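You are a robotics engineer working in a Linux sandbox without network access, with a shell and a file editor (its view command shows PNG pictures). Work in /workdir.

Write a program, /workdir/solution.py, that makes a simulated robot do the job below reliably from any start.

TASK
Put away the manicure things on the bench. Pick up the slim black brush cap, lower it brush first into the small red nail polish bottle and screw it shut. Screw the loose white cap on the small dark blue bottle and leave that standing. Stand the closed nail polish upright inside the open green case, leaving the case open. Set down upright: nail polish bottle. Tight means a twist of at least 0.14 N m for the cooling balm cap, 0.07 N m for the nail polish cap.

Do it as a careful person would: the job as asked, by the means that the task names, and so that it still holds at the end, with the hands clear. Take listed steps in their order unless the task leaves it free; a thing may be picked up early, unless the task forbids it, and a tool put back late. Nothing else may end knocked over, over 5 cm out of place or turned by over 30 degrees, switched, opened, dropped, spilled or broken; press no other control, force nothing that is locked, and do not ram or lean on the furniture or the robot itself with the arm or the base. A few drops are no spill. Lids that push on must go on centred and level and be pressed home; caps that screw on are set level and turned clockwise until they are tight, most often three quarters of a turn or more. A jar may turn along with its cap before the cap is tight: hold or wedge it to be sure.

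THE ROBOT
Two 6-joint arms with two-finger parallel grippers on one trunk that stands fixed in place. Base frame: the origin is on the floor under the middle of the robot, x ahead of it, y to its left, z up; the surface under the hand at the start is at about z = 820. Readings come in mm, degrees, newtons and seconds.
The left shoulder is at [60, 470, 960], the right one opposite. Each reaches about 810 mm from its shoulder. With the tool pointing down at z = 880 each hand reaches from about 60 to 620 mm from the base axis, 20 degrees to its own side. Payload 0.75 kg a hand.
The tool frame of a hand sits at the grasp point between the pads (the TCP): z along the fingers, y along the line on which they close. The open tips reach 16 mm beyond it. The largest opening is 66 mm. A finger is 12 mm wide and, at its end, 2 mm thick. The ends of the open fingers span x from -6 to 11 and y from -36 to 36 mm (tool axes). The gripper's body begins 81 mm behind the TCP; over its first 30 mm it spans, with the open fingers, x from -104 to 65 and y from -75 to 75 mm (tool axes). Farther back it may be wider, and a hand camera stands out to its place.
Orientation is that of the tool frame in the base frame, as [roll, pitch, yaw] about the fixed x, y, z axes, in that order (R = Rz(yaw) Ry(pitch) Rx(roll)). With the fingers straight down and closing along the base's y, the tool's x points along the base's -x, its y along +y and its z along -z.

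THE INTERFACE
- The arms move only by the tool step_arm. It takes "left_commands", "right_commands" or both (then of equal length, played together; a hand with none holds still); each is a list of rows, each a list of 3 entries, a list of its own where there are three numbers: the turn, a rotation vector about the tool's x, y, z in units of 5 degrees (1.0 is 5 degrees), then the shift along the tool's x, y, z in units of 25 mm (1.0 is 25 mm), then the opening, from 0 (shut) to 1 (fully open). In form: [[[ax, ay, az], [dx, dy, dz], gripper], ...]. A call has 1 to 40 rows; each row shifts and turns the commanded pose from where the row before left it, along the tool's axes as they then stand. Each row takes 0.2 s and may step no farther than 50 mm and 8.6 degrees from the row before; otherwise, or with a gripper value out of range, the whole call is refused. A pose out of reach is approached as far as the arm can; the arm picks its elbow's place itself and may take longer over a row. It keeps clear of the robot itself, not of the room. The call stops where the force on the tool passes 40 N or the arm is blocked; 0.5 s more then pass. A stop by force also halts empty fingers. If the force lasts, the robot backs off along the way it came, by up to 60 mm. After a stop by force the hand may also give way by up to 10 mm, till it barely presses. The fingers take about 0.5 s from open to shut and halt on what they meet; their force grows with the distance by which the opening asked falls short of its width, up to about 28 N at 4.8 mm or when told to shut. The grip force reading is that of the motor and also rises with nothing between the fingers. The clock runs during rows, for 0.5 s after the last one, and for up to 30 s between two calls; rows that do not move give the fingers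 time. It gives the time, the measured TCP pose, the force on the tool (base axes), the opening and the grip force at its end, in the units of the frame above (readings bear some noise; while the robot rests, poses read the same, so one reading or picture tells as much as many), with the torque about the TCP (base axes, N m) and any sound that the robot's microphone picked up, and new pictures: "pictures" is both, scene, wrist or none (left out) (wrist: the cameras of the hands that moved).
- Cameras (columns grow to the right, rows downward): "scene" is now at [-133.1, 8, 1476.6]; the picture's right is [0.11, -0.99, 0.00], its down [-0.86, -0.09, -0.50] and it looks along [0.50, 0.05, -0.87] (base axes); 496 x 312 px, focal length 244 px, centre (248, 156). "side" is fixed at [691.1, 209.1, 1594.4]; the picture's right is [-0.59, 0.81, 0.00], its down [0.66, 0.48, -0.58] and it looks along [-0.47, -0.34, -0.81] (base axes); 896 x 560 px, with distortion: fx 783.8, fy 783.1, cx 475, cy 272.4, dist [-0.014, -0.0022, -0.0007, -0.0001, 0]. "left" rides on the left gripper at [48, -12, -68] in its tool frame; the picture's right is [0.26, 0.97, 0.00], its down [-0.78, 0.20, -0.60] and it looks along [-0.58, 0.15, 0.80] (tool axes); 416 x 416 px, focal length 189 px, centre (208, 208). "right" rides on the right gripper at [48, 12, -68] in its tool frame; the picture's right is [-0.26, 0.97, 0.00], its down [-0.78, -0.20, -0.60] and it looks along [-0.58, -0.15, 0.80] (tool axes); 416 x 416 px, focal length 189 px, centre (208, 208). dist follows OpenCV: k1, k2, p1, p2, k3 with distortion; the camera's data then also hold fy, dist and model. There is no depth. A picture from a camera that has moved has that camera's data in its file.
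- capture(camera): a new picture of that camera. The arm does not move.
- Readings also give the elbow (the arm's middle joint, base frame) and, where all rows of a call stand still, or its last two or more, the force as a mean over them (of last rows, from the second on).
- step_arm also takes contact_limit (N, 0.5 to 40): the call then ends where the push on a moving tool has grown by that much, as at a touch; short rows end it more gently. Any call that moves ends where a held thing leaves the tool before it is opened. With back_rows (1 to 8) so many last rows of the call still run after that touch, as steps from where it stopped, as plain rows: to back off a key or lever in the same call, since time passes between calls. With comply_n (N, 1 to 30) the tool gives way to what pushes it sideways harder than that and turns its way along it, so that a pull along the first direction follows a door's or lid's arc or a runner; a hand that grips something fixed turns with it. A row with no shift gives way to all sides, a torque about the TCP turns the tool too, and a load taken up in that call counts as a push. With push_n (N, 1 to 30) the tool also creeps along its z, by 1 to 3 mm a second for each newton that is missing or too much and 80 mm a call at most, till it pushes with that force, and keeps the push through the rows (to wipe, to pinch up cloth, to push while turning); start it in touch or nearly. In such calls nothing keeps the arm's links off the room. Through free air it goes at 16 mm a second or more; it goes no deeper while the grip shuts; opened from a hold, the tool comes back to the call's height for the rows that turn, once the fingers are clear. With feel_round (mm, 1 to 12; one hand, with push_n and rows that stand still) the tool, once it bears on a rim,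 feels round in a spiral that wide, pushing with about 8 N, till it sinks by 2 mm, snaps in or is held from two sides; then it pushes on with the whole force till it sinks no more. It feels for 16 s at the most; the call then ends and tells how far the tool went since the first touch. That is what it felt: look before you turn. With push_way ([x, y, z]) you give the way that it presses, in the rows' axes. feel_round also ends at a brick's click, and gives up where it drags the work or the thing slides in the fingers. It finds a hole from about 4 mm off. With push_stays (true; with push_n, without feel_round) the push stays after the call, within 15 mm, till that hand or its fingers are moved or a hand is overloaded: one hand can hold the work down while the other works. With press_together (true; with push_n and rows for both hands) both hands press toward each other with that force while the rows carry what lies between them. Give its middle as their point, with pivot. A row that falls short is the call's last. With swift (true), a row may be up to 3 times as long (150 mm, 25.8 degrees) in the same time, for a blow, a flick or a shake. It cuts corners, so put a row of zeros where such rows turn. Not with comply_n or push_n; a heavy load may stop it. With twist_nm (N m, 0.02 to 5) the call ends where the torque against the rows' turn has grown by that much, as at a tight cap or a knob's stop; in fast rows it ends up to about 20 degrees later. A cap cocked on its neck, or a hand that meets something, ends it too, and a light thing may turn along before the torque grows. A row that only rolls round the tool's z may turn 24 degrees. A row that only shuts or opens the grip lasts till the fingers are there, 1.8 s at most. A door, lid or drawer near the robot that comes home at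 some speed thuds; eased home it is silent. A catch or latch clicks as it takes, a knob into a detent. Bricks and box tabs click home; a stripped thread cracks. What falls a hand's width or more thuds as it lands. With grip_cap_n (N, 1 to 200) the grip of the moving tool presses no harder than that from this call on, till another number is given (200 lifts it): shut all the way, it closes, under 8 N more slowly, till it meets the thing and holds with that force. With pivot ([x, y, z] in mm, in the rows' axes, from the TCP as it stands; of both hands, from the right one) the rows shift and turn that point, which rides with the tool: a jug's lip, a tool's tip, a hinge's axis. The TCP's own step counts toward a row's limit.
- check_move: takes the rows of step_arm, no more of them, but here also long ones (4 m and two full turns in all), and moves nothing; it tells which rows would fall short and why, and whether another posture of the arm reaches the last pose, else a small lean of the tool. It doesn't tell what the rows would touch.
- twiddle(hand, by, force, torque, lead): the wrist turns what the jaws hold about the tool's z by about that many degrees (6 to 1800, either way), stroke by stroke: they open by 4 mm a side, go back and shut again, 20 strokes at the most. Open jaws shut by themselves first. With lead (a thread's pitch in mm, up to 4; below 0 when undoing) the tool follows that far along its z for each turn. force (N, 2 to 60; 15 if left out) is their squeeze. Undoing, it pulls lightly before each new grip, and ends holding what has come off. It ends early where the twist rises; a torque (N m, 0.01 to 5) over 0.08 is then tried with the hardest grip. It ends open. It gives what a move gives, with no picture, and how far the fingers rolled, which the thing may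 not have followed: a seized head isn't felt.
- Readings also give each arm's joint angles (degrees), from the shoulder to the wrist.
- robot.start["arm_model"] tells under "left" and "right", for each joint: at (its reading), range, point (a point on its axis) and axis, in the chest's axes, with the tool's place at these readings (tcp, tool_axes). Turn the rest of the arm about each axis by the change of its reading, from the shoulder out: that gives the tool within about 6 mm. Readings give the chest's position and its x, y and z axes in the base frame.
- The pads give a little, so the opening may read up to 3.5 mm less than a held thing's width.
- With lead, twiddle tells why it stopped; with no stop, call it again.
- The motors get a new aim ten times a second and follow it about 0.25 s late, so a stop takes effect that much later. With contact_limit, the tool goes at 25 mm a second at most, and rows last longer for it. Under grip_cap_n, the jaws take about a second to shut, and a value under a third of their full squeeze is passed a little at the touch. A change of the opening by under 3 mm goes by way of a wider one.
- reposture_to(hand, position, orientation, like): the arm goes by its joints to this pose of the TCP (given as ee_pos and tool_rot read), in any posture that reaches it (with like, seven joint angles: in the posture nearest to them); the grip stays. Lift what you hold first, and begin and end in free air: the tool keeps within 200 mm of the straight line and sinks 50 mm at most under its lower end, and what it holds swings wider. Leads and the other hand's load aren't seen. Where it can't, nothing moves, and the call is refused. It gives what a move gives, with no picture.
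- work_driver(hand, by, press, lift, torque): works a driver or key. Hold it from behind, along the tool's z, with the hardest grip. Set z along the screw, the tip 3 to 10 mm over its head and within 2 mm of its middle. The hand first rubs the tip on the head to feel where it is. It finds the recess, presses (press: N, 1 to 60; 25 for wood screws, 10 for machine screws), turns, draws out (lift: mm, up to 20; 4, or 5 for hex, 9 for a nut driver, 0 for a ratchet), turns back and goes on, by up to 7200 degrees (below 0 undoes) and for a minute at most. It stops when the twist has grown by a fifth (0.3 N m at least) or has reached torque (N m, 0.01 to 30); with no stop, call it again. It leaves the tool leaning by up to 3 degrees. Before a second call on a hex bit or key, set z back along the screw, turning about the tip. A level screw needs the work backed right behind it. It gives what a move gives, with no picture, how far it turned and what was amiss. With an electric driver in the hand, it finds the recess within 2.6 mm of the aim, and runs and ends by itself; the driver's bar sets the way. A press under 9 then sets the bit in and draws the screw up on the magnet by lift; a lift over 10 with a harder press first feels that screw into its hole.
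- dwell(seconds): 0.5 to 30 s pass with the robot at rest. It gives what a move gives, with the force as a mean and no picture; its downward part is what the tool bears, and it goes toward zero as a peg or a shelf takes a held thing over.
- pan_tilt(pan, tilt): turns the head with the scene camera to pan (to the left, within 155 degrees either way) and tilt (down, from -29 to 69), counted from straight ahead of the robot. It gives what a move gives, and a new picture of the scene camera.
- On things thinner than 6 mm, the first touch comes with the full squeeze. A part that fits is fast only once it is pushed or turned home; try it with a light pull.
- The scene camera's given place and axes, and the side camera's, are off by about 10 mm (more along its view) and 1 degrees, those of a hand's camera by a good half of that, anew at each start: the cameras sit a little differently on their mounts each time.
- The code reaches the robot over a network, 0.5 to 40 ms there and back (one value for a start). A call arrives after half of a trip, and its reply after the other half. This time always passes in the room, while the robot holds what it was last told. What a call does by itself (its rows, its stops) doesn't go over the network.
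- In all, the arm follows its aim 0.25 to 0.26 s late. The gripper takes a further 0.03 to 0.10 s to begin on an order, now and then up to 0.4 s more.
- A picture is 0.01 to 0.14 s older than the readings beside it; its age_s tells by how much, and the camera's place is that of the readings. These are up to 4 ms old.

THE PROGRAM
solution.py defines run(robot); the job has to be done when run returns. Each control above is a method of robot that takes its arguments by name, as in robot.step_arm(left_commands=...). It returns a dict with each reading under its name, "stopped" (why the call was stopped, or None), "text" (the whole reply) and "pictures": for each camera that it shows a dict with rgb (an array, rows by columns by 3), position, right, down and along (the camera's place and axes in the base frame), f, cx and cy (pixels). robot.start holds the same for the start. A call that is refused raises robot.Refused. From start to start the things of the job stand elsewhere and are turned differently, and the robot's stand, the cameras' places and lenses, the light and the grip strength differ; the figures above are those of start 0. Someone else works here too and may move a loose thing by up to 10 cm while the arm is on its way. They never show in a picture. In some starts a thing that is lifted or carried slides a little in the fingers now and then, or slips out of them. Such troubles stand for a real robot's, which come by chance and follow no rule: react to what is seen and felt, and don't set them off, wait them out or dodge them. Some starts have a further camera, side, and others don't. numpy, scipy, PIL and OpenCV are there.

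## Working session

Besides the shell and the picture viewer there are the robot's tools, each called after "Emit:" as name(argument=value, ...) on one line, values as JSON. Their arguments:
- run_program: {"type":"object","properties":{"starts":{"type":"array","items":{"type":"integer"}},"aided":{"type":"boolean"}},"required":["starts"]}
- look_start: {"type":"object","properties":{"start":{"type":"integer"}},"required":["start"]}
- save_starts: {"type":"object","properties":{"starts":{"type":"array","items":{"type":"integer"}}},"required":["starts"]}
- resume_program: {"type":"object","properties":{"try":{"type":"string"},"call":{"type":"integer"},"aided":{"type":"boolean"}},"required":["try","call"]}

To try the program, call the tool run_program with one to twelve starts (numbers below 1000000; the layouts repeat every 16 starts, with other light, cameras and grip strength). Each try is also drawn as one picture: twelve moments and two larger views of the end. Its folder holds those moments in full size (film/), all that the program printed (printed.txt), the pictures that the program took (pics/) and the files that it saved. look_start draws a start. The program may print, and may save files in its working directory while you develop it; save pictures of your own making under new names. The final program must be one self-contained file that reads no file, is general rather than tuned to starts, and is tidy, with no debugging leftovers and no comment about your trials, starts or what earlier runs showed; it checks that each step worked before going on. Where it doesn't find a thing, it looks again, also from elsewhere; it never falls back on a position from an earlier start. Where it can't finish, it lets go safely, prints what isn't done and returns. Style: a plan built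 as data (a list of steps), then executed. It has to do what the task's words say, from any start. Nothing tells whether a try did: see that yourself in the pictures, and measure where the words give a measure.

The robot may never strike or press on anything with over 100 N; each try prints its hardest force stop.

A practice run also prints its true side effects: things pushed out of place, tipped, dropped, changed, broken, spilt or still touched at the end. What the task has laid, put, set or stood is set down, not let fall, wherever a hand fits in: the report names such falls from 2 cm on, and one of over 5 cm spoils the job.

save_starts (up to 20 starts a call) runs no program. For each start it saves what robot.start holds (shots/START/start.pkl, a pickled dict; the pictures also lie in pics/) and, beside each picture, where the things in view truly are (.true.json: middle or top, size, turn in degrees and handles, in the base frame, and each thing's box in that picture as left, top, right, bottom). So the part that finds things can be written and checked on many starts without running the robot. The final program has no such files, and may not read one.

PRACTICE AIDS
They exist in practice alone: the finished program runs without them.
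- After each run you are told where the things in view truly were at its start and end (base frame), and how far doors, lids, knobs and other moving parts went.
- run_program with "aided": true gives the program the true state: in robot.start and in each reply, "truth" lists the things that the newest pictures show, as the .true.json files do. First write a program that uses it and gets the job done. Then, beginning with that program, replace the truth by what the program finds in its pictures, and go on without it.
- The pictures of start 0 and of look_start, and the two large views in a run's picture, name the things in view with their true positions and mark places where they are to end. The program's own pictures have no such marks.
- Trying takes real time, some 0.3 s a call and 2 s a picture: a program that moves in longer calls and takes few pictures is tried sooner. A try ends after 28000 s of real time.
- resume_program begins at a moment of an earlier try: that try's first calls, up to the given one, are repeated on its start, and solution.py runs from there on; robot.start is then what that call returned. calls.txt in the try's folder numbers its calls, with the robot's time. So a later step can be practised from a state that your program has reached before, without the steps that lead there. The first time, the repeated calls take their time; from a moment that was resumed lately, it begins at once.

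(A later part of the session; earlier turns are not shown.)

View /workdir/v/a.png

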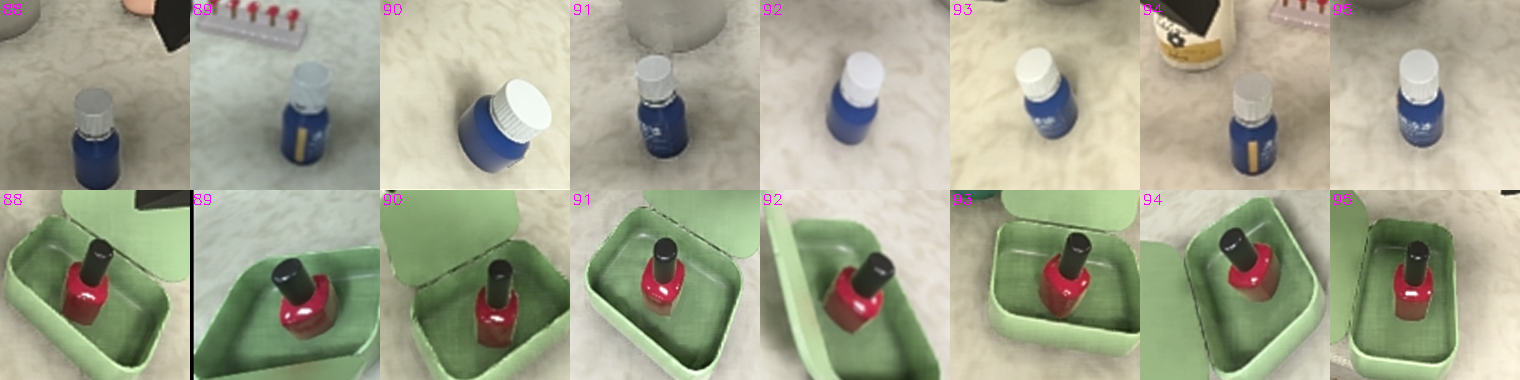

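Emit:
run_program(starts=[96,97,98,99,100,101,102,103], aided=false)

```text
start 96: the program ran to its end; ended at 460 s after 338 calls; force stops 0; side effects: none; picture: runs/046_start96/film.png
truly, at the start (base frame, mm): nail polish bottle middle [462.0, -185.0, 837.0], turned -163.0 degrees; cooling balm bottle middle [430.0, -12.0, 854.0], turned -52.0 degrees; travel soap case top [339.0, 160.0, 823.0], turned 179.0 degrees; travel soap case lid middle [338.0, 108.0, 887.0], turned to 120.0 degrees (shut 0.0, open 140.0); nail polish cap middle [400.0, -200.0, 850.0], turned -90.0 degrees; travel soap case middle [339.0, 160.0, 838.0], turned 179.0 degrees; cooling balm cap middle [340.0, 0.0, 829.0], turned -90.0 degrees; lipstick cap middle [540.0, -270.0, 871.0], turned -90.0 degrees; hand soap pump middle [554.0, 250.0, 975.0], slid to -0.0 (shut 0.0, open 12.0); lipstick middle [540.0, -270.0, 853.0], turned -90.0 degrees; makeup sponge middle [555.0, -200.0, 834.0]; hand soap bottle middle [565.0, 250.0, 886.0], turned -90.0 degrees; wax pot middle [590.0, -72.0, 864.0], turned -110.0 degrees; mouthwash cap middle [555.0, 370.0, 982.0], turned -90.0 degrees; face cream lid middle [680.0, -220.0, 866.0], turned -90.0 degrees; towel tongs middle [522.0, -455.0, 828.0], turned -90.0 degrees
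truly, at the end (base frame, mm): nail polish bottle middle [339.0, 164.0, 841.0], turned 88.0 degrees; cooling balm bottle middle [430.0, -12.0, 854.0], turned 59.0 degrees; travel soap case top [339.0, 160.0, 823.0], turned 179.0 degrees; nail polish cap middle [339.0, 164.0, 862.0], turned -91.0 degrees; mouthwash cap middle [555.0, 370.0, 982.0], turned -90.0 degrees; travel soap case middle [339.0, 160.0, 838.0], turned 179.0 degrees; mouthwash bottle middle [555.0, 370.0, 904.0], turned -90.0 degrees; hand soap pump middle [554.0, 250.0, 975.0], slid to -0.0 (shut 0.0, open 12.0); towel tongs middle [522.0, -455.0, 828.0], turned -90.0 degrees; travel soap case lid middle [338.0, 108.0, 887.0], turned to 120.1 degrees (shut 0.0, open 140.0); lipstick cap middle [540.0, -270.0, 871.0], turned -90.0 degrees; lipstick middle [540.0, -270.0, 853.0], turned -90.0 degrees; sprung arm of the tongs middle [549.0, -470.0, 828.0], turned to 12.0 degrees (shut 0.0, open 12.0); hand soap bottle middle [565.0, 250.0, 886.0], turned -90.0 degrees; toothbrush middle [525.0, 534.0, 827.0], turned -86.0 degrees; makeup sponge middle [555.0, -200.0, 834.0]
truly, parts that move: travel soap case lid turns from 0 (shut) to 140 (open) degrees: 120 at the start, 120 to 120.1 on the way, 120.1 at the end; hand soap pump slides from 0 (shut) to 12 (open) mm: -0 at the start, -0 to -0 on the way, -0 at the end; sprung arm of the tongs turns from 0 (shut) to 12 (open) degrees: 12 at the start, 12 to 12 on the way, 12 at the end; right bench drawer slides from 0 (shut) to 400 (open) mm: 0 at the start, 0 to 0 on the way, 0 at the end; toothbrush key slides from 0 (shut) to 3 (open) mm: -0 at the start, -0 to -0 on the way, -0 at the end; middle bench drawer slides from 0 (shut) to 400 (open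) mm: 0 at the start, 0 to 0 on the way, 0 at the end; straightener arm turns from -9 (shut) to 0 (open) degrees: -9 at the start, -9 to -9 on the way, -9 at the end; wax warmer dial turns from 0 (shut) to 180 (open) degrees: 0 at the start, 0 to 0 on the way, 0 at the end
Could not make room for the nail polish: the nail polish is not as it was.
The job is done.

start 97: the program ran to its end; ended at 848 s after 821 calls; force stops 0; side effects: none; picture: runs/046_start97/film.png
truly, at the start (base frame, mm): nail polish bottle middle [363.0, -170.0, 837.0], turned -97.0 degrees; cooling balm bottle middle [465.0, 43.0, 854.0], turned 151.0 degrees; travel soap case top [366.0, 170.0, 823.0], turned 77.0 degrees; travel soap case lid middle [315.0, 181.0, 887.0], turned to 120.0 degrees (shut 0.0, open 140.0); travel soap case middle [366.0, 170.0, 838.0], turned 77.0 degrees; cooling balm cap middle [390.0, 0.0, 829.0], turned -90.0 degrees; nail polish cap middle [450.0, -200.0, 850.0], turned -90.0 degrees; hand soap pump middle [604.0, 250.0, 975.0], slid to -0.0 (shut 0.0, open 12.0); hand soap bottle middle [615.0, 250.0, 886.0], turned -90.0 degrees; mouthwash cap middle [605.0, 370.0, 982.0], turned -90.0 degrees; mouthwash bottle middle [605.0, 370.0, 904.0], turned -90.0 degrees; lipstick cap middle [590.0, -270.0, 871.0], turned -90.0 degrees; makeup sponge middle [605.0, -200.0, 834.0]; lipstick middle [590.0, -270.0, 853.0], turned -90.0 degrees; nail tip stand middle [690.0, 155.0, 833.0], turned -90.0 degrees; middle bench drawer middle [510.0, 149.0, 669.0], slid to 0.0 (shut 0.0, open 400.0)
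truly, at the end (base frame, mm): nail polish bottle middle [370.0, 170.0, 841.0], turned -104.0 degrees; cooling balm bottle middle [465.0, 42.0, 854.0], turned -72.0 degrees; travel soap case top [366.0, 170.0, 823.0], turned 77.0 degrees; travel soap case lid middle [316.0, 181.0, 887.0], turned to 120.1 degrees (shut 0.0, open 140.0); nail polish cap middle [370.0, 170.0, 862.0], turned -96.0 degrees; travel soap case middle [366.0, 170.0, 838.0], turned 77.0 degrees; mouthwash cap middle [605.0, 370.0, 982.0], turned -90.0 degrees; mouthwash bottle middle [605.0, 370.0, 904.0], turned -90.0 degrees; hand soap pump middle [604.0, 250.0, 975.0], slid to -0.0 (shut 0.0, open 12.0); towel tongs middle [572.0, -455.0, 828.0], turned -90.0 degrees; lipstick cap middle [590.0, -270.0, 871.0], turned -90.0 degrees; lipstick middle [590.0, -270.0, 853.0], turned -90.0 degrees; hand soap bottle middle [615.0, 250.0, 886.0], turned -90.0 degrees; sprung arm of the tongs middle [599.0, -470.0, 828.0], turned to 12.0 degrees (shut 0.0, open 12.0); toothbrush middle [575.0, 534.0, 827.0], turned -86.0 degrees; cooling balm cap middle [465.0, 42.0, 882.0], turned -64.0 degrees
truly, parts that move: travel soap case lid turns from 0 (shut) to 140 (open) degrees: 120 at the start, 120 to 120.1 on the way, 120.1 at the end; hand soap pump slides from 0 (shut) to 12 (open) mm: -0 at the start, -0 to -0 on the way, -0 at the end; middle bench drawer slides from 0 (shut) to 400 (open) mm: 0 at the start, 0 to 0 on the way, 0 at the end; sprung arm of the tongs turns from 0 (shut) to 12 (open) degrees: 12 at the start, 12 to 12 on the way, 12 at the end; right bench drawer slides from 0 (shut) to 400 (open) mm: 0 at the start, 0 to 0 on the way, 0 at the end; toothbrush key slides from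 0 (shut) to 3 (open) mm: -0 at the start, -0 to -0 on the way, -0 at the end; wax warmer dial turns from 0 (shut) to 180 (open) degrees: 0 at the start, 0 to 0 on the way, 0 at the end
Could not put the white cap on the blue bottle: the white cap does not find the neck.
Could not put the white cap on the blue bottle: the white cap does not find the neck.
The job is done.

start 98: the program ran to its end; ended at 458 s after 368 calls; force stops 0; side effects: none; picture: runs/046_start98/film.png
truly, at the start (base frame, mm): nail polish bottle middle [434.0, -89.0, 837.0], turned 98.0 degrees; cooling balm bottle middle [484.0, -51.0, 854.0], turned -102.0 degrees; travel soap case top [477.0, 217.0, 823.0], turned -66.0 degrees; nail polish cap middle [450.0, -200.0, 850.0], turned -90.0 degrees; cooling balm cap middle [390.0, 0.0, 829.0], turned -90.0 degrees; lipstick cap middle [590.0, -270.0, 871.0], turned -90.0 degrees; lipstick middle [590.0, -270.0, 853.0], turned -90.0 degrees; makeup sponge middle [605.0, -200.0, 834.0]; travel soap case middle [477.0, 217.0, 838.0], turned -66.0 degrees; travel soap case lid middle [524.0, 238.0, 887.0], turned to 120.0 degrees (shut 0.0, open 140.0); hand soap pump middle [604.0, 250.0, 975.0], slid to -0.0 (shut 0.0, open 12.0); towel tongs middle [572.0, -455.0, 828.0], turned -90.0 degrees; wax pot middle [640.0, -72.0, 864.0], turned -110.0 degrees; face cream lid middle [730.0, -220.0, 866.0], turned -90.0 degrees; sprung arm of the tongs middle [598.0, -470.0, 828.0], turned to 12.0 degrees (shut 0.0, open 12.0); hand soap bottle middle [615.0, 250.0, 886.0], turned -90.0 degrees
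truly, at the end (base frame, mm): nail polish bottle middle [475.0, 216.0, 841.0], turned 160.0 degrees; cooling balm bottle middle [485.0, -52.0, 854.0], turned -22.0 degrees; travel soap case top [477.0, 217.0, 823.0], turned -66.0 degrees; nail polish cap middle [475.0, 216.0, 862.0], turned -28.0 degrees; travel soap case lid middle [525.0, 238.0, 887.0], turned to 120.1 degrees (shut 0.0, open 140.0); travel soap case middle [477.0, 217.0, 838.0], turned -66.0 degrees; mouthwash cap middle [605.0, 370.0, 982.0], turned -90.0 degrees; mouthwash bottle middle [605.0, 370.0, 904.0], turned -90.0 degrees; hand soap pump middle [604.0, 250.0, 975.0], slid to -0.0 (shut 0.0, open 12.0); towel tongs middle [572.0, -455.0, 828.0], turned -90.0 degrees; lipstick cap middle [590.0, -270.0, 871.0], turned -90.0 degrees; lipstick middle [590.0, -270.0, 853.0], turned -90.0 degrees; sprung arm of the tongs middle [598.0, -470.0, 828.0], turned to 12.0 degrees (shut 0.0, open 12.0); hand soap bottle middle [615.0, 250.0, 886.0], turned -90.0 degrees; toothbrush middle [575.0, 534.0, 827.0], turned -86.0 degrees; makeup sponge middle [605.0, -200.0, 834.0]
truly, parts that move: travel soap case lid turns from 0 (shut) to 140 (open) degrees: 120 at the start, 120 to 120.1 on the way, 120.1 at the end; hand soap pump slides from 0 (shut) to 12 (open) mm: -0 at the start, -0 to -0 on the way, -0 at the end; sprung arm of the tongs turns from 0 (shut) to 12 (open) degrees: 12 at the start, 12 to 12 on the way, 12 at the end; right bench drawer slides from 0 (shut) to 400 (open) mm: 0 at the start, 0 to 0 on the way, 0 at the end; middle bench drawer slides from 0 (shut) to 400 (open) mm: 0 at the start, 0 to 0 on the way, 0 at the end; toothbrush key slides from 0 (shut) to 3 (open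) mm: -0 at the start, -0 to -0 on the way, -0 at the end; wax warmer dial turns from 0 (shut) to 180 (open) degrees: 0 at the start, 0 to 0 on the way, 0 at the end
The job is done.

start 99: the program ran to its end; ended at 411 s after 299 calls; force stops 0; side effects: none; picture: runs/046_start99/film.png
truly, at the start (base frame, mm): nail polish bottle middle [456.0, 37.0, 837.0], turned 172.0 degrees; cooling balm bottle middle [394.0, -43.0, 854.0], turned 140.0 degrees; travel soap case top [362.0, 250.0, 823.0], turned -97.0 degrees; nail polish cap middle [400.0, -200.0, 850.0], turned -90.0 degrees; travel soap case lid middle [414.0, 244.0, 887.0], turned to 120.0 degrees (shut 0.0, open 140.0); travel soap case middle [362.0, 250.0, 838.0], turned -97.0 degrees; cooling balm cap middle [340.0, 0.0, 829.0], turned -90.0 degrees; hand soap pump middle [554.0, 250.0, 975.0], slid to -0.0 (shut 0.0, open 12.0); lipstick cap middle [540.0, -270.0, 871.0], turned -90.0 degrees; hand soap bottle middle [565.0, 250.0, 886.0], turned -90.0 degrees; lipstick middle [540.0, -270.0, 853.0], turned -90.0 degrees; makeup sponge middle [555.0, -200.0, 834.0]; mouthwash cap middle [555.0, 370.0, 982.0], turned -90.0 degrees; mouthwash bottle middle [555.0, 370.0, 904.0], turned -90.0 degrees; wax pot middle [590.0, -72.0, 864.0], turned -110.0 degrees; gel nail tip middle [640.0, 136.0, 849.0], turned -90.0 degrees
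truly, at the end (base frame, mm): nail polish bottle middle [362.0, 248.0, 841.0], turned -107.0 degrees; cooling balm bottle middle [394.0, -39.0, 854.0], turned -62.0 degrees; travel soap case top [362.0, 249.0, 823.0], turned -97.0 degrees; nail polish cap middle [362.0, 248.0, 862.0], turned -50.0 degrees; travel soap case lid middle [414.0, 243.0, 887.0], turned to 120.1 degrees (shut 0.0, open 140.0); travel soap case middle [362.0, 249.0, 838.0], turned -97.0 degrees; mouthwash cap middle [555.0, 370.0, 982.0], turned -90.0 degrees; mouthwash bottle middle [555.0, 370.0, 904.0], turned -90.0 degrees; hand soap pump middle [554.0, 250.0, 975.0], slid to -0.0 (shut 0.0, open 12.0); towel tongs middle [522.0, -455.0, 828.0], turned -90.0 degrees; lipstick cap middle [540.0, -270.0, 871.0], turned -90.0 degrees; lipstick middle [540.0, -270.0, 853.0], turned -90.0 degrees; sprung arm of the tongs middle [549.0, -470.0, 828.0], turned to 12.0 degrees (shut 0.0, open 12.0); hand soap bottle middle [565.0, 250.0, 886.0], turned -90.0 degrees; toothbrush middle [525.0, 534.0, 827.0], turned -86.0 degrees; makeup sponge middle [555.0, -200.0, 834.0]
truly, parts that move: travel soap case lid turns from 0 (shut) to 140 (open) degrees: 120 at the start, 120 to 120.1 on the way, 120.1 at the end; hand soap pump slides from 0 (shut) to 12 (open) mm: -0 at the start, -0 to -0 on the way, -0 at the end; sprung arm of the tongs turns from 0 (shut) to 12 (open) degrees: 12 at the start, 12 to 12 on the way, 12 at the end; toothbrush key slides from 0 (shut) to 3 (open) mm: -0 at the start, -0 to -0 on the way, -0 at the end; middle bench drawer slides from 0 (shut) to 400 (open) mm: 0 at the start, 0 to 0 on the way, 0 at the end; wax warmer dial turns from 0 (shut) to 180 (open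) degrees: 0 at the start, 0 to 0 on the way, 0 at the end; right bench drawer slides from 0 (shut) to 400 (open) mm: 0 at the start, 0 to 0 on the way, 0 at the end
The job is done.

start 100: the program ran to its end; ended at 423 s after 314 calls; force stops 0; side effects: none; picture: runs/046_start100/film.png
truly, at the start (base frame, mm): nail polish bottle middle [462.0, -155.0, 837.0], turned 57.0 degrees; cooling balm bottle middle [391.0, -80.0, 854.0], turned 12.0 degrees; travel soap case top [395.0, 282.0, 823.0], turned -165.0 degrees; travel soap case lid middle [408.0, 232.0, 887.0], turned to 120.0 degrees (shut 0.0, open 140.0); nail polish cap middle [450.0, -200.0, 850.0], turned -90.0 degrees; travel soap case middle [395.0, 282.0, 838.0], turned -165.0 degrees; cooling balm cap middle [390.0, 0.0, 829.0], turned -90.0 degrees; hand soap pump middle [604.0, 250.0, 975.0], slid to -0.0 (shut 0.0, open 12.0); lipstick cap middle [590.0, -270.0, 871.0], turned -90.0 degrees; hand soap bottle middle [615.0, 250.0, 886.0], turned -90.0 degrees; mouthwash cap middle [605.0, 370.0, 982.0], turned -90.0 degrees; lipstick middle [590.0, -270.0, 853.0], turned -90.0 degrees; makeup sponge middle [605.0, -200.0, 834.0]; mouthwash bottle middle [605.0, 370.0, 904.0], turned -90.0 degrees; wax pot middle [640.0, -72.0, 864.0], turned -110.0 degrees; middle bench drawer middle [510.0, 149.0, 669.0], slid to 0.0 (shut 0.0, open 400.0)
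truly, at the end (base frame, mm): nail polish bottle middle [394.0, 284.0, 841.0], turned -18.0 degrees; cooling balm bottle middle [395.0, -78.0, 854.0], turned 126.0 degrees; travel soap case top [395.0, 282.0, 823.0], turned -165.0 degrees; nail polish cap middle [394.0, 284.0, 862.0], turned 30.0 degrees; travel soap case lid middle [409.0, 232.0, 887.0], turned to 120.1 degrees (shut 0.0, open 140.0); travel soap case middle [395.0, 282.0, 838.0], turned -165.0 degrees; mouthwash cap middle [605.0, 370.0, 982.0], turned -90.0 degrees; mouthwash bottle middle [605.0, 370.0, 904.0], turned -90.0 degrees; hand soap pump middle [604.0, 250.0, 975.0], slid to -0.0 (shut 0.0, open 12.0); towel tongs middle [572.0, -455.0, 828.0], turned -90.0 degrees; cooling balm cap middle [395.0, -78.0, 882.0], turned 174.0 degrees; lipstick cap middle [590.0, -270.0, 871.0], turned -90.0 degrees; lipstick middle [590.0, -270.0, 853.0], turned -90.0 degrees; toothbrush middle [575.0, 534.0, 827.0], turned -86.0 degrees; hand soap bottle middle [615.0, 250.0, 886.0], turned -90.0 degrees; sprung arm of the tongs middle [599.0, -470.0, 828.0], turned to 12.0 degrees (shut 0.0, open 12.0)
truly, parts that move: travel soap case lid turns from 0 (shut) to 140 (open) degrees: 120 at the start, 120 to 120.1 on the way, 120.1 at the end; hand soap pump slides from 0 (shut) to 12 (open) mm: -0 at the start, -0 to -0 on the way, -0 at the end; middle bench drawer slides from 0 (shut) to 400 (open) mm: 0 at the start, 0 to 0 on the way, 0 at the end; sprung arm of the tongs turns from 0 (shut) to 12 (open) degrees: 12 at the start, 12 to 12 on the way, 12 at the end; toothbrush key slides from 0 (shut) to 3 (open) mm: -0 at the start, -0 to -0 on the way, -0 at the end; wax warmer dial turns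 from 0 (shut) to 180 (open) degrees: 0 at the start, 0 to 0 on the way, 0 at the end; right bench drawer slides from 0 (shut) to 400 (open) mm: 0 at the start, 0 to 0 on the way, 0 at the end
The job is done.

start 101: the program ran to its end; ended at 402 s after 288 calls; force stops 0; side effects: none; picture: runs/046_start101/film.png
truly, at the start (base frame, mm): nail polish bottle middle [347.0, -192.0, 837.0], turned -17.0 degrees; cooling balm bottle middle [415.0, -32.0, 854.0], turned -173.0 degrees; travel soap case top [433.0, 166.0, 823.0], turned -99.0 degrees; nail polish cap middle [400.0, -200.0, 850.0], turned -90.0 degrees; cooling balm cap middle [340.0, 0.0, 829.0], turned -90.0 degrees; travel soap case lid middle [484.0, 158.0, 887.0], turned to 120.0 degrees (shut 0.0, open 140.0); travel soap case middle [433.0, 166.0, 838.0], turned -99.0 degrees; lipstick cap middle [540.0, -270.0, 871.0], turned -90.0 degrees; makeup sponge middle [555.0, -200.0, 834.0]; lipstick middle [540.0, -270.0, 853.0], turned -90.0 degrees; hand soap pump middle [554.0, 250.0, 975.0], slid to -0.0 (shut 0.0, open 12.0); wax pot middle [590.0, -72.0, 864.0], turned -110.0 degrees; hand soap bottle middle [565.0, 250.0, 886.0], turned -90.0 degrees; mouthwash cap middle [555.0, 370.0, 982.0], turned -90.0 degrees; face cream lid middle [680.0, -220.0, 866.0], turned -90.0 degrees; face cream jar middle [680.0, -220.0, 844.0], turned -90.0 degrees
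truly, at the end (base frame, mm): nail polish bottle middle [434.0, 165.0, 841.0], turned 31.0 degrees; cooling balm bottle middle [407.0, -45.0, 854.0], turned 166.0 degrees; travel soap case top [433.0, 166.0, 823.0], turned -99.0 degrees; mouthwash cap middle [555.0, 370.0, 982.0], turned -90.0 degrees; mouthwash bottle middle [555.0, 370.0, 904.0], turned -90.0 degrees; hand soap pump middle [554.0, 250.0, 975.0], slid to -0.0 (shut 0.0, open 12.0); nail polish cap middle [434.0, 165.0, 862.0], turned -53.0 degrees; towel tongs middle [522.0, -455.0, 828.0], turned -90.0 degrees; lipstick cap middle [540.0, -270.0, 871.0], turned -90.0 degrees; travel soap case middle [433.0, 166.0, 838.0], turned -99.0 degrees; travel soap case lid middle [485.0, 157.0, 887.0], turned to 120.1 degrees (shut 0.0, open 140.0); lipstick middle [540.0, -270.0, 853.0], turned -90.0 degrees; hand soap bottle middle [565.0, 250.0, 886.0], turned -90.0 degrees; sprung arm of the tongs middle [549.0, -470.0, 828.0], turned to 12.0 degrees (shut 0.0, open 12.0); toothbrush middle [525.0, 534.0, 827.0], turned -86.0 degrees; makeup sponge middle [555.0, -200.0, 834.0]
truly, parts that move: travel soap case lid turns from 0 (shut) to 140 (open) degrees: 120 at the start, 120 to 120.1 on the way, 120.1 at the end; hand soap pump slides from 0 (shut) to 12 (open) mm: -0 at the start, -0 to -0 on the way, -0 at the end; sprung arm of the tongs turns from 0 (shut) to 12 (open) degrees: 12 at the start, 12 to 12 on the way, 12 at the end; toothbrush key slides from 0 (shut) to 3 (open) mm: -0 at the start, -0 to -0 on the way, -0 at the end; right bench drawer slides from 0 (shut) to 400 (open) mm: 0 at the start, 0 to 0 on the way, 0 at the end; wax warmer dial turns from 0 (shut) to 180 (open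) degrees: 0 at the start, 0 to 0 on the way, 0 at the end; middle bench drawer slides from 0 (shut) to 400 (open) mm: 0 at the start, 0 to 0 on the way, 0 at the end
Could not lower the brush cap into the nail polish: the nail polish is not as it was.
The job is done.

start 102: the program ran to its end; ended at 438 s after 324 calls; force stops 0; side effects: none; picture: runs/046_start102/film.png
truly, at the start (base frame, mm): nail polish bottle middle [339.0, -17.0, 837.0], turned 13.0 degrees; cooling balm bottle middle [538.0, 101.0, 854.0], turned 39.0 degrees; travel soap case top [376.0, 307.0, 823.0], turned -49.0 degrees; nail polish cap middle [400.0, -150.0, 850.0], turned -90.0 degrees; travel soap case lid middle [415.0, 341.0, 887.0], turned to 120.0 degrees (shut 0.0, open 140.0); hand soap pump middle [554.0, 300.0, 975.0], slid to -0.0 (shut 0.0, open 12.0); travel soap case middle [376.0, 307.0, 838.0], turned -49.0 degrees; cooling balm cap middle [340.0, 50.0, 829.0], turned -90.0 degrees; lipstick cap middle [540.0, -220.0, 871.0], turned -90.0 degrees; hand soap bottle middle [565.0, 300.0, 886.0], turned -90.0 degrees; lipstick middle [540.0, -220.0, 853.0], turned -90.0 degrees; makeup sponge middle [555.0, -150.0, 834.0]; mouthwash bottle middle [555.0, 420.0, 904.0], turned -90.0 degrees; wax pot middle [590.0, -22.0, 864.0], turned -110.0 degrees; nail tip stand middle [640.0, 205.0, 833.0], turned -90.0 degrees; electric toothbrush middle [670.0, 335.0, 941.0], turned -90.0 degrees
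truly, at the end (base frame, mm): nail polish bottle middle [376.0, 305.0, 841.0], turned 72.0 degrees; cooling balm bottle middle [539.0, 101.0, 854.0], turned -32.0 degrees; travel soap case top [376.0, 307.0, 823.0], turned -49.0 degrees; nail polish cap middle [376.0, 305.0, 862.0], turned -45.0 degrees; travel soap case lid middle [415.0, 341.0, 887.0], turned to 120.1 degrees (shut 0.0, open 140.0); travel soap case middle [376.0, 307.0, 838.0], turned -49.0 degrees; mouthwash cap middle [555.0, 420.0, 982.0], turned -90.0 degrees; hand soap pump middle [554.0, 300.0, 975.0], slid to -0.0 (shut 0.0, open 12.0); mouthwash bottle middle [555.0, 420.0, 904.0], turned -90.0 degrees; towel tongs middle [522.0, -405.0, 828.0], turned -90.0 degrees; hand soap bottle middle [565.0, 300.0, 886.0], turned -90.0 degrees; sprung arm of the tongs middle [549.0, -420.0, 828.0], turned to 12.0 degrees (shut 0.0, open 12.0); lipstick cap middle [540.0, -220.0, 871.0], turned -90.0 degrees; lipstick middle [540.0, -220.0, 853.0], turned -90.0 degrees; toothbrush middle [525.0, 584.0, 827.0], turned -86.0 degrees; right bench drawer middle [460.0, -348.0, 669.0], slid to 0.0 (shut 0.0, open 400.0)
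truly, parts that move: travel soap case lid turns from 0 (shut) to 140 (open) degrees: 120 at the start, 120 to 120.1 on the way, 120.1 at the end; hand soap pump slides from 0 (shut) to 12 (open) mm: -0 at the start, -0 to -0 on the way, -0 at the end; sprung arm of the tongs turns from 0 (shut) to 12 (open) degrees: 12 at the start, 12 to 12 on the way, 12 at the end; right bench drawer slides from 0 (shut) to 400 (open) mm: 0 at the start, 0 to 0 on the way, 0 at the end; toothbrush key slides from 0 (shut) to 3 (open) mm: -0 at the start, -0 to -0 on the way, -0 at the end; middle bench drawer slides from 0 (shut) to 400 (open) mm: 0 at the start, 0 to 0 on the way, 0 at the end; wax warmer dial turns from 0 (shut) to 180 (open) degrees: 0 at the start, 0 to 0 on the way, 0 at the end
The job is done.

start 103: the program ran to its end; ended at 481 s after 397 calls; force stops 0; side effects: none; picture: runs/046_start103/film.png
truly, at the start (base frame, mm): nail polish bottle middle [416.0, -96.0, 837.0], turned -74.0 degrees; cooling balm bottle middle [369.0, 121.0, 854.0], turned 98.0 degrees; travel soap case top [393.0, 254.0, 823.0], turned 38.0 degrees; cooling balm cap middle [340.0, 50.0, 829.0], turned -90.0 degrees; nail polish cap middle [400.0, -150.0, 850.0], turned -90.0 degrees; travel soap case lid middle [361.0, 295.0, 887.0], turned to 120.0 degrees (shut 0.0, open 140.0); hand soap pump middle [554.0, 300.0, 975.0], slid to -0.0 (shut 0.0, open 12.0); mouthwash cap middle [555.0, 420.0, 982.0], turned -90.0 degrees; travel soap case middle [393.0, 254.0, 838.0], turned 38.0 degrees; makeup sponge middle [555.0, -150.0, 834.0]; lipstick cap middle [540.0, -220.0, 871.0], turned -90.0 degrees; wax pot middle [590.0, -22.0, 864.0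], turned -110.0 degrees; lipstick middle [540.0, -220.0, 853.0], turned -90.0 degrees; hand soap bottle middle [565.0, 300.0, 886.0], turned -90.0 degrees; mouthwash bottle middle [555.0, 420.0, 904.0], turned -90.0 degrees; toothbrush key middle [653.0, 335.0, 920.0], slid to -0.0 (shut 0.0, open 3.0)
truly, at the end (base frame, mm): nail polish bottle middle [395.0, 251.0, 841.0], turned -174.0 degrees; cooling balm bottle middle [370.0, 121.0, 854.0], turned -153.0 degrees; travel soap case top [393.0, 254.0, 823.0], turned 38.0 degrees; travel soap case lid middle [361.0, 295.0, 887.0], turned to 120.1 degrees (shut 0.0, open 140.0); nail polish cap middle [395.0, 251.0, 862.0], turned 36.0 degrees; travel soap case middle [393.0, 254.0, 838.0], turned 38.0 degrees; mouthwash cap middle [555.0, 420.0, 982.0], turned -90.0 degrees; hand soap pump middle [554.0, 300.0, 975.0], slid to -0.0 (shut 0.0, open 12.0); mouthwash bottle middle [555.0, 420.0, 904.0], turned -90.0 degrees; towel tongs middle [522.0, -405.0, 828.0], turned -90.0 degrees; cooling balm cap middle [370.0, 121.0, 882.0], turned -68.0 degrees; hand soap bottle middle [565.0, 300.0, 886.0], turned -90.0 degrees; sprung arm of the tongs middle [549.0, -420.0, 828.0], turned to 12.0 degrees (shut 0.0, open 12.0); lipstick cap middle [540.0, -220.0, 871.0], turned -90.0 degrees; lipstick middle [540.0, -220.0, 853.0], turned -90.0 degrees; toothbrush middle [525.0, 584.0, 827.0], turned -86.0 degrees
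truly, parts that move: travel soap case lid turns from 0 (shut) to 140 (open) degrees: 120 at the start, 120 to 120.1 on the way, 120.1 at the end; hand soap pump slides from 0 (shut) to 12 (open) mm: -0 at the start, -0 to -0 on the way, -0 at the end; toothbrush key slides from 0 (shut) to 3 (open) mm: -0 at the start, -0 to -0 on the way, -0 at the end; sprung arm of the tongs turns from 0 (shut) to 12 (open) degrees: 12 at the start, 12 to 12 on the way, 12 at the end; wax warmer dial turns from 0 (shut) to 180 (open) degrees: 0 at the start, 0 to 0 on the way, 0 at the end; right bench drawer slides from 0 (shut) to 400 (open) mm: 0 at the start, 0 to 0 on the way, 0 at the end; middle bench drawer slides from 0 (shut) to 400 (open) mm: 0 at the start, 0 to 0 on the way, 0 at the end
The job is done.
```

```bash
cd /workdir/dev; cat ../src/*.py | cmp - ../solution.py && echo same; python3 endview.py 046 96:430,-12,339,164 97:465,42,370,170 98:485,-52,475,216 99:394,-39,362,248 100:395,-78,394,284 101:407,-45,434,165 102:539,101,376,305 103:370,121,395,251
```

```text
same
```

View /workdir/v/a.png

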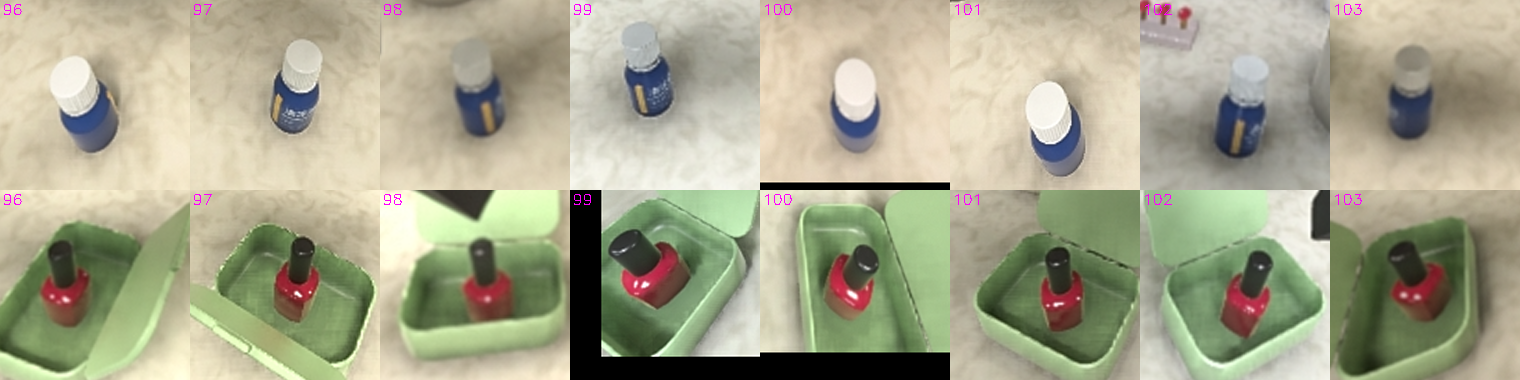

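```bash
cd /workdir; cat src/*.py | cmp - solution.py && echo same; wc -l solution.py; ls; ls src dev
```

```text
same
1990 solution.py
__pycache__
dev
pics
runs
shots
solution.py
src
start0
v
dev:
__pycache__
a1.py
a10.py
a11.py
a12.py
a13.py
a14.py
a15.py
a16.py
a17.py
a18.py
a19.py
a2.py
a20.py
a21.py
a22.py
a23.py
a24.py
a25.py
a26.py
a27.py
a28.py
a29.py
a3.py
a30.py
a31.py
a32.py
a33.py
a34.py
a35.py
a36.py
a37.py
a38.py
a39.py
a4.py
a40.py
a41.py
a42.py
a43.py
a44.py
a45.py
a46.py
a47.py
a48.py
a49.py
a5.py
a50.py
a51.py
a52.py
a53.py
a54.py
a55.py
a56.py
a57.py
a58.py
a59.py
a6.py
a60.py
a7.py
a8.py
a9.py
ba.py
base.py
brief.sh
brush.pkl
cal0.pkl
cal10.pkl
cal12.pkl
cal14.pkl
cal6.pkl
drop.py
drop2.py
drop3.py
e1.py
e10.py
e11.py
e12.py
e13.py
e14.py
e15.py
e16.py
e17.py
e18.py
e2.py
e3.py
e4.py
e5.py
e6.py
e7.py
e8.py
e9.py
endview.py
he.pkl
he4.pkl
id0.pkl
id1.pkl
id2.pkl
lib.py
mk.sh
old_d_shapes.py
s0_air.pkl
s0_blue.pkl
s0_cal.pkl
s0_in.pkl
s0_over.pkl
show.sh
src_032
src_040
src_041
src_045
sub.py
sum.sh
swing.pkl
trace.py
truth.py
white.pkl
x.py

src:
a_geom.py
b_robot.py
c_calib.py
d_shapes.py
e_search.py
f_space.py
g_world.py
h_hands.py
i_job.py
j_plan.py
```

```bash
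cd /workdir; ls runs | tail -20; ls runs/046_start97; cat runs/046_start97/printed.txt; ls runs/046_start97/pics | wc -l
```

```text
042_start86
042_start87
043_start81
044_start81
045_start88
045_start89
045_start90
045_start91
045_start92
045_start93
045_start94
045_start95
046_start100
046_start101
046_start102
046_start103
046_start96
046_start97
046_start98
046_start99
calls.txt
film
film.png
pics
printed.txt
solution.py
Could not put the white cap on the blue bottle: the white cap does not find the neck.
Could not put the white cap on the blue bottle: the white cap does not find the neck.
The job is done.
472
```

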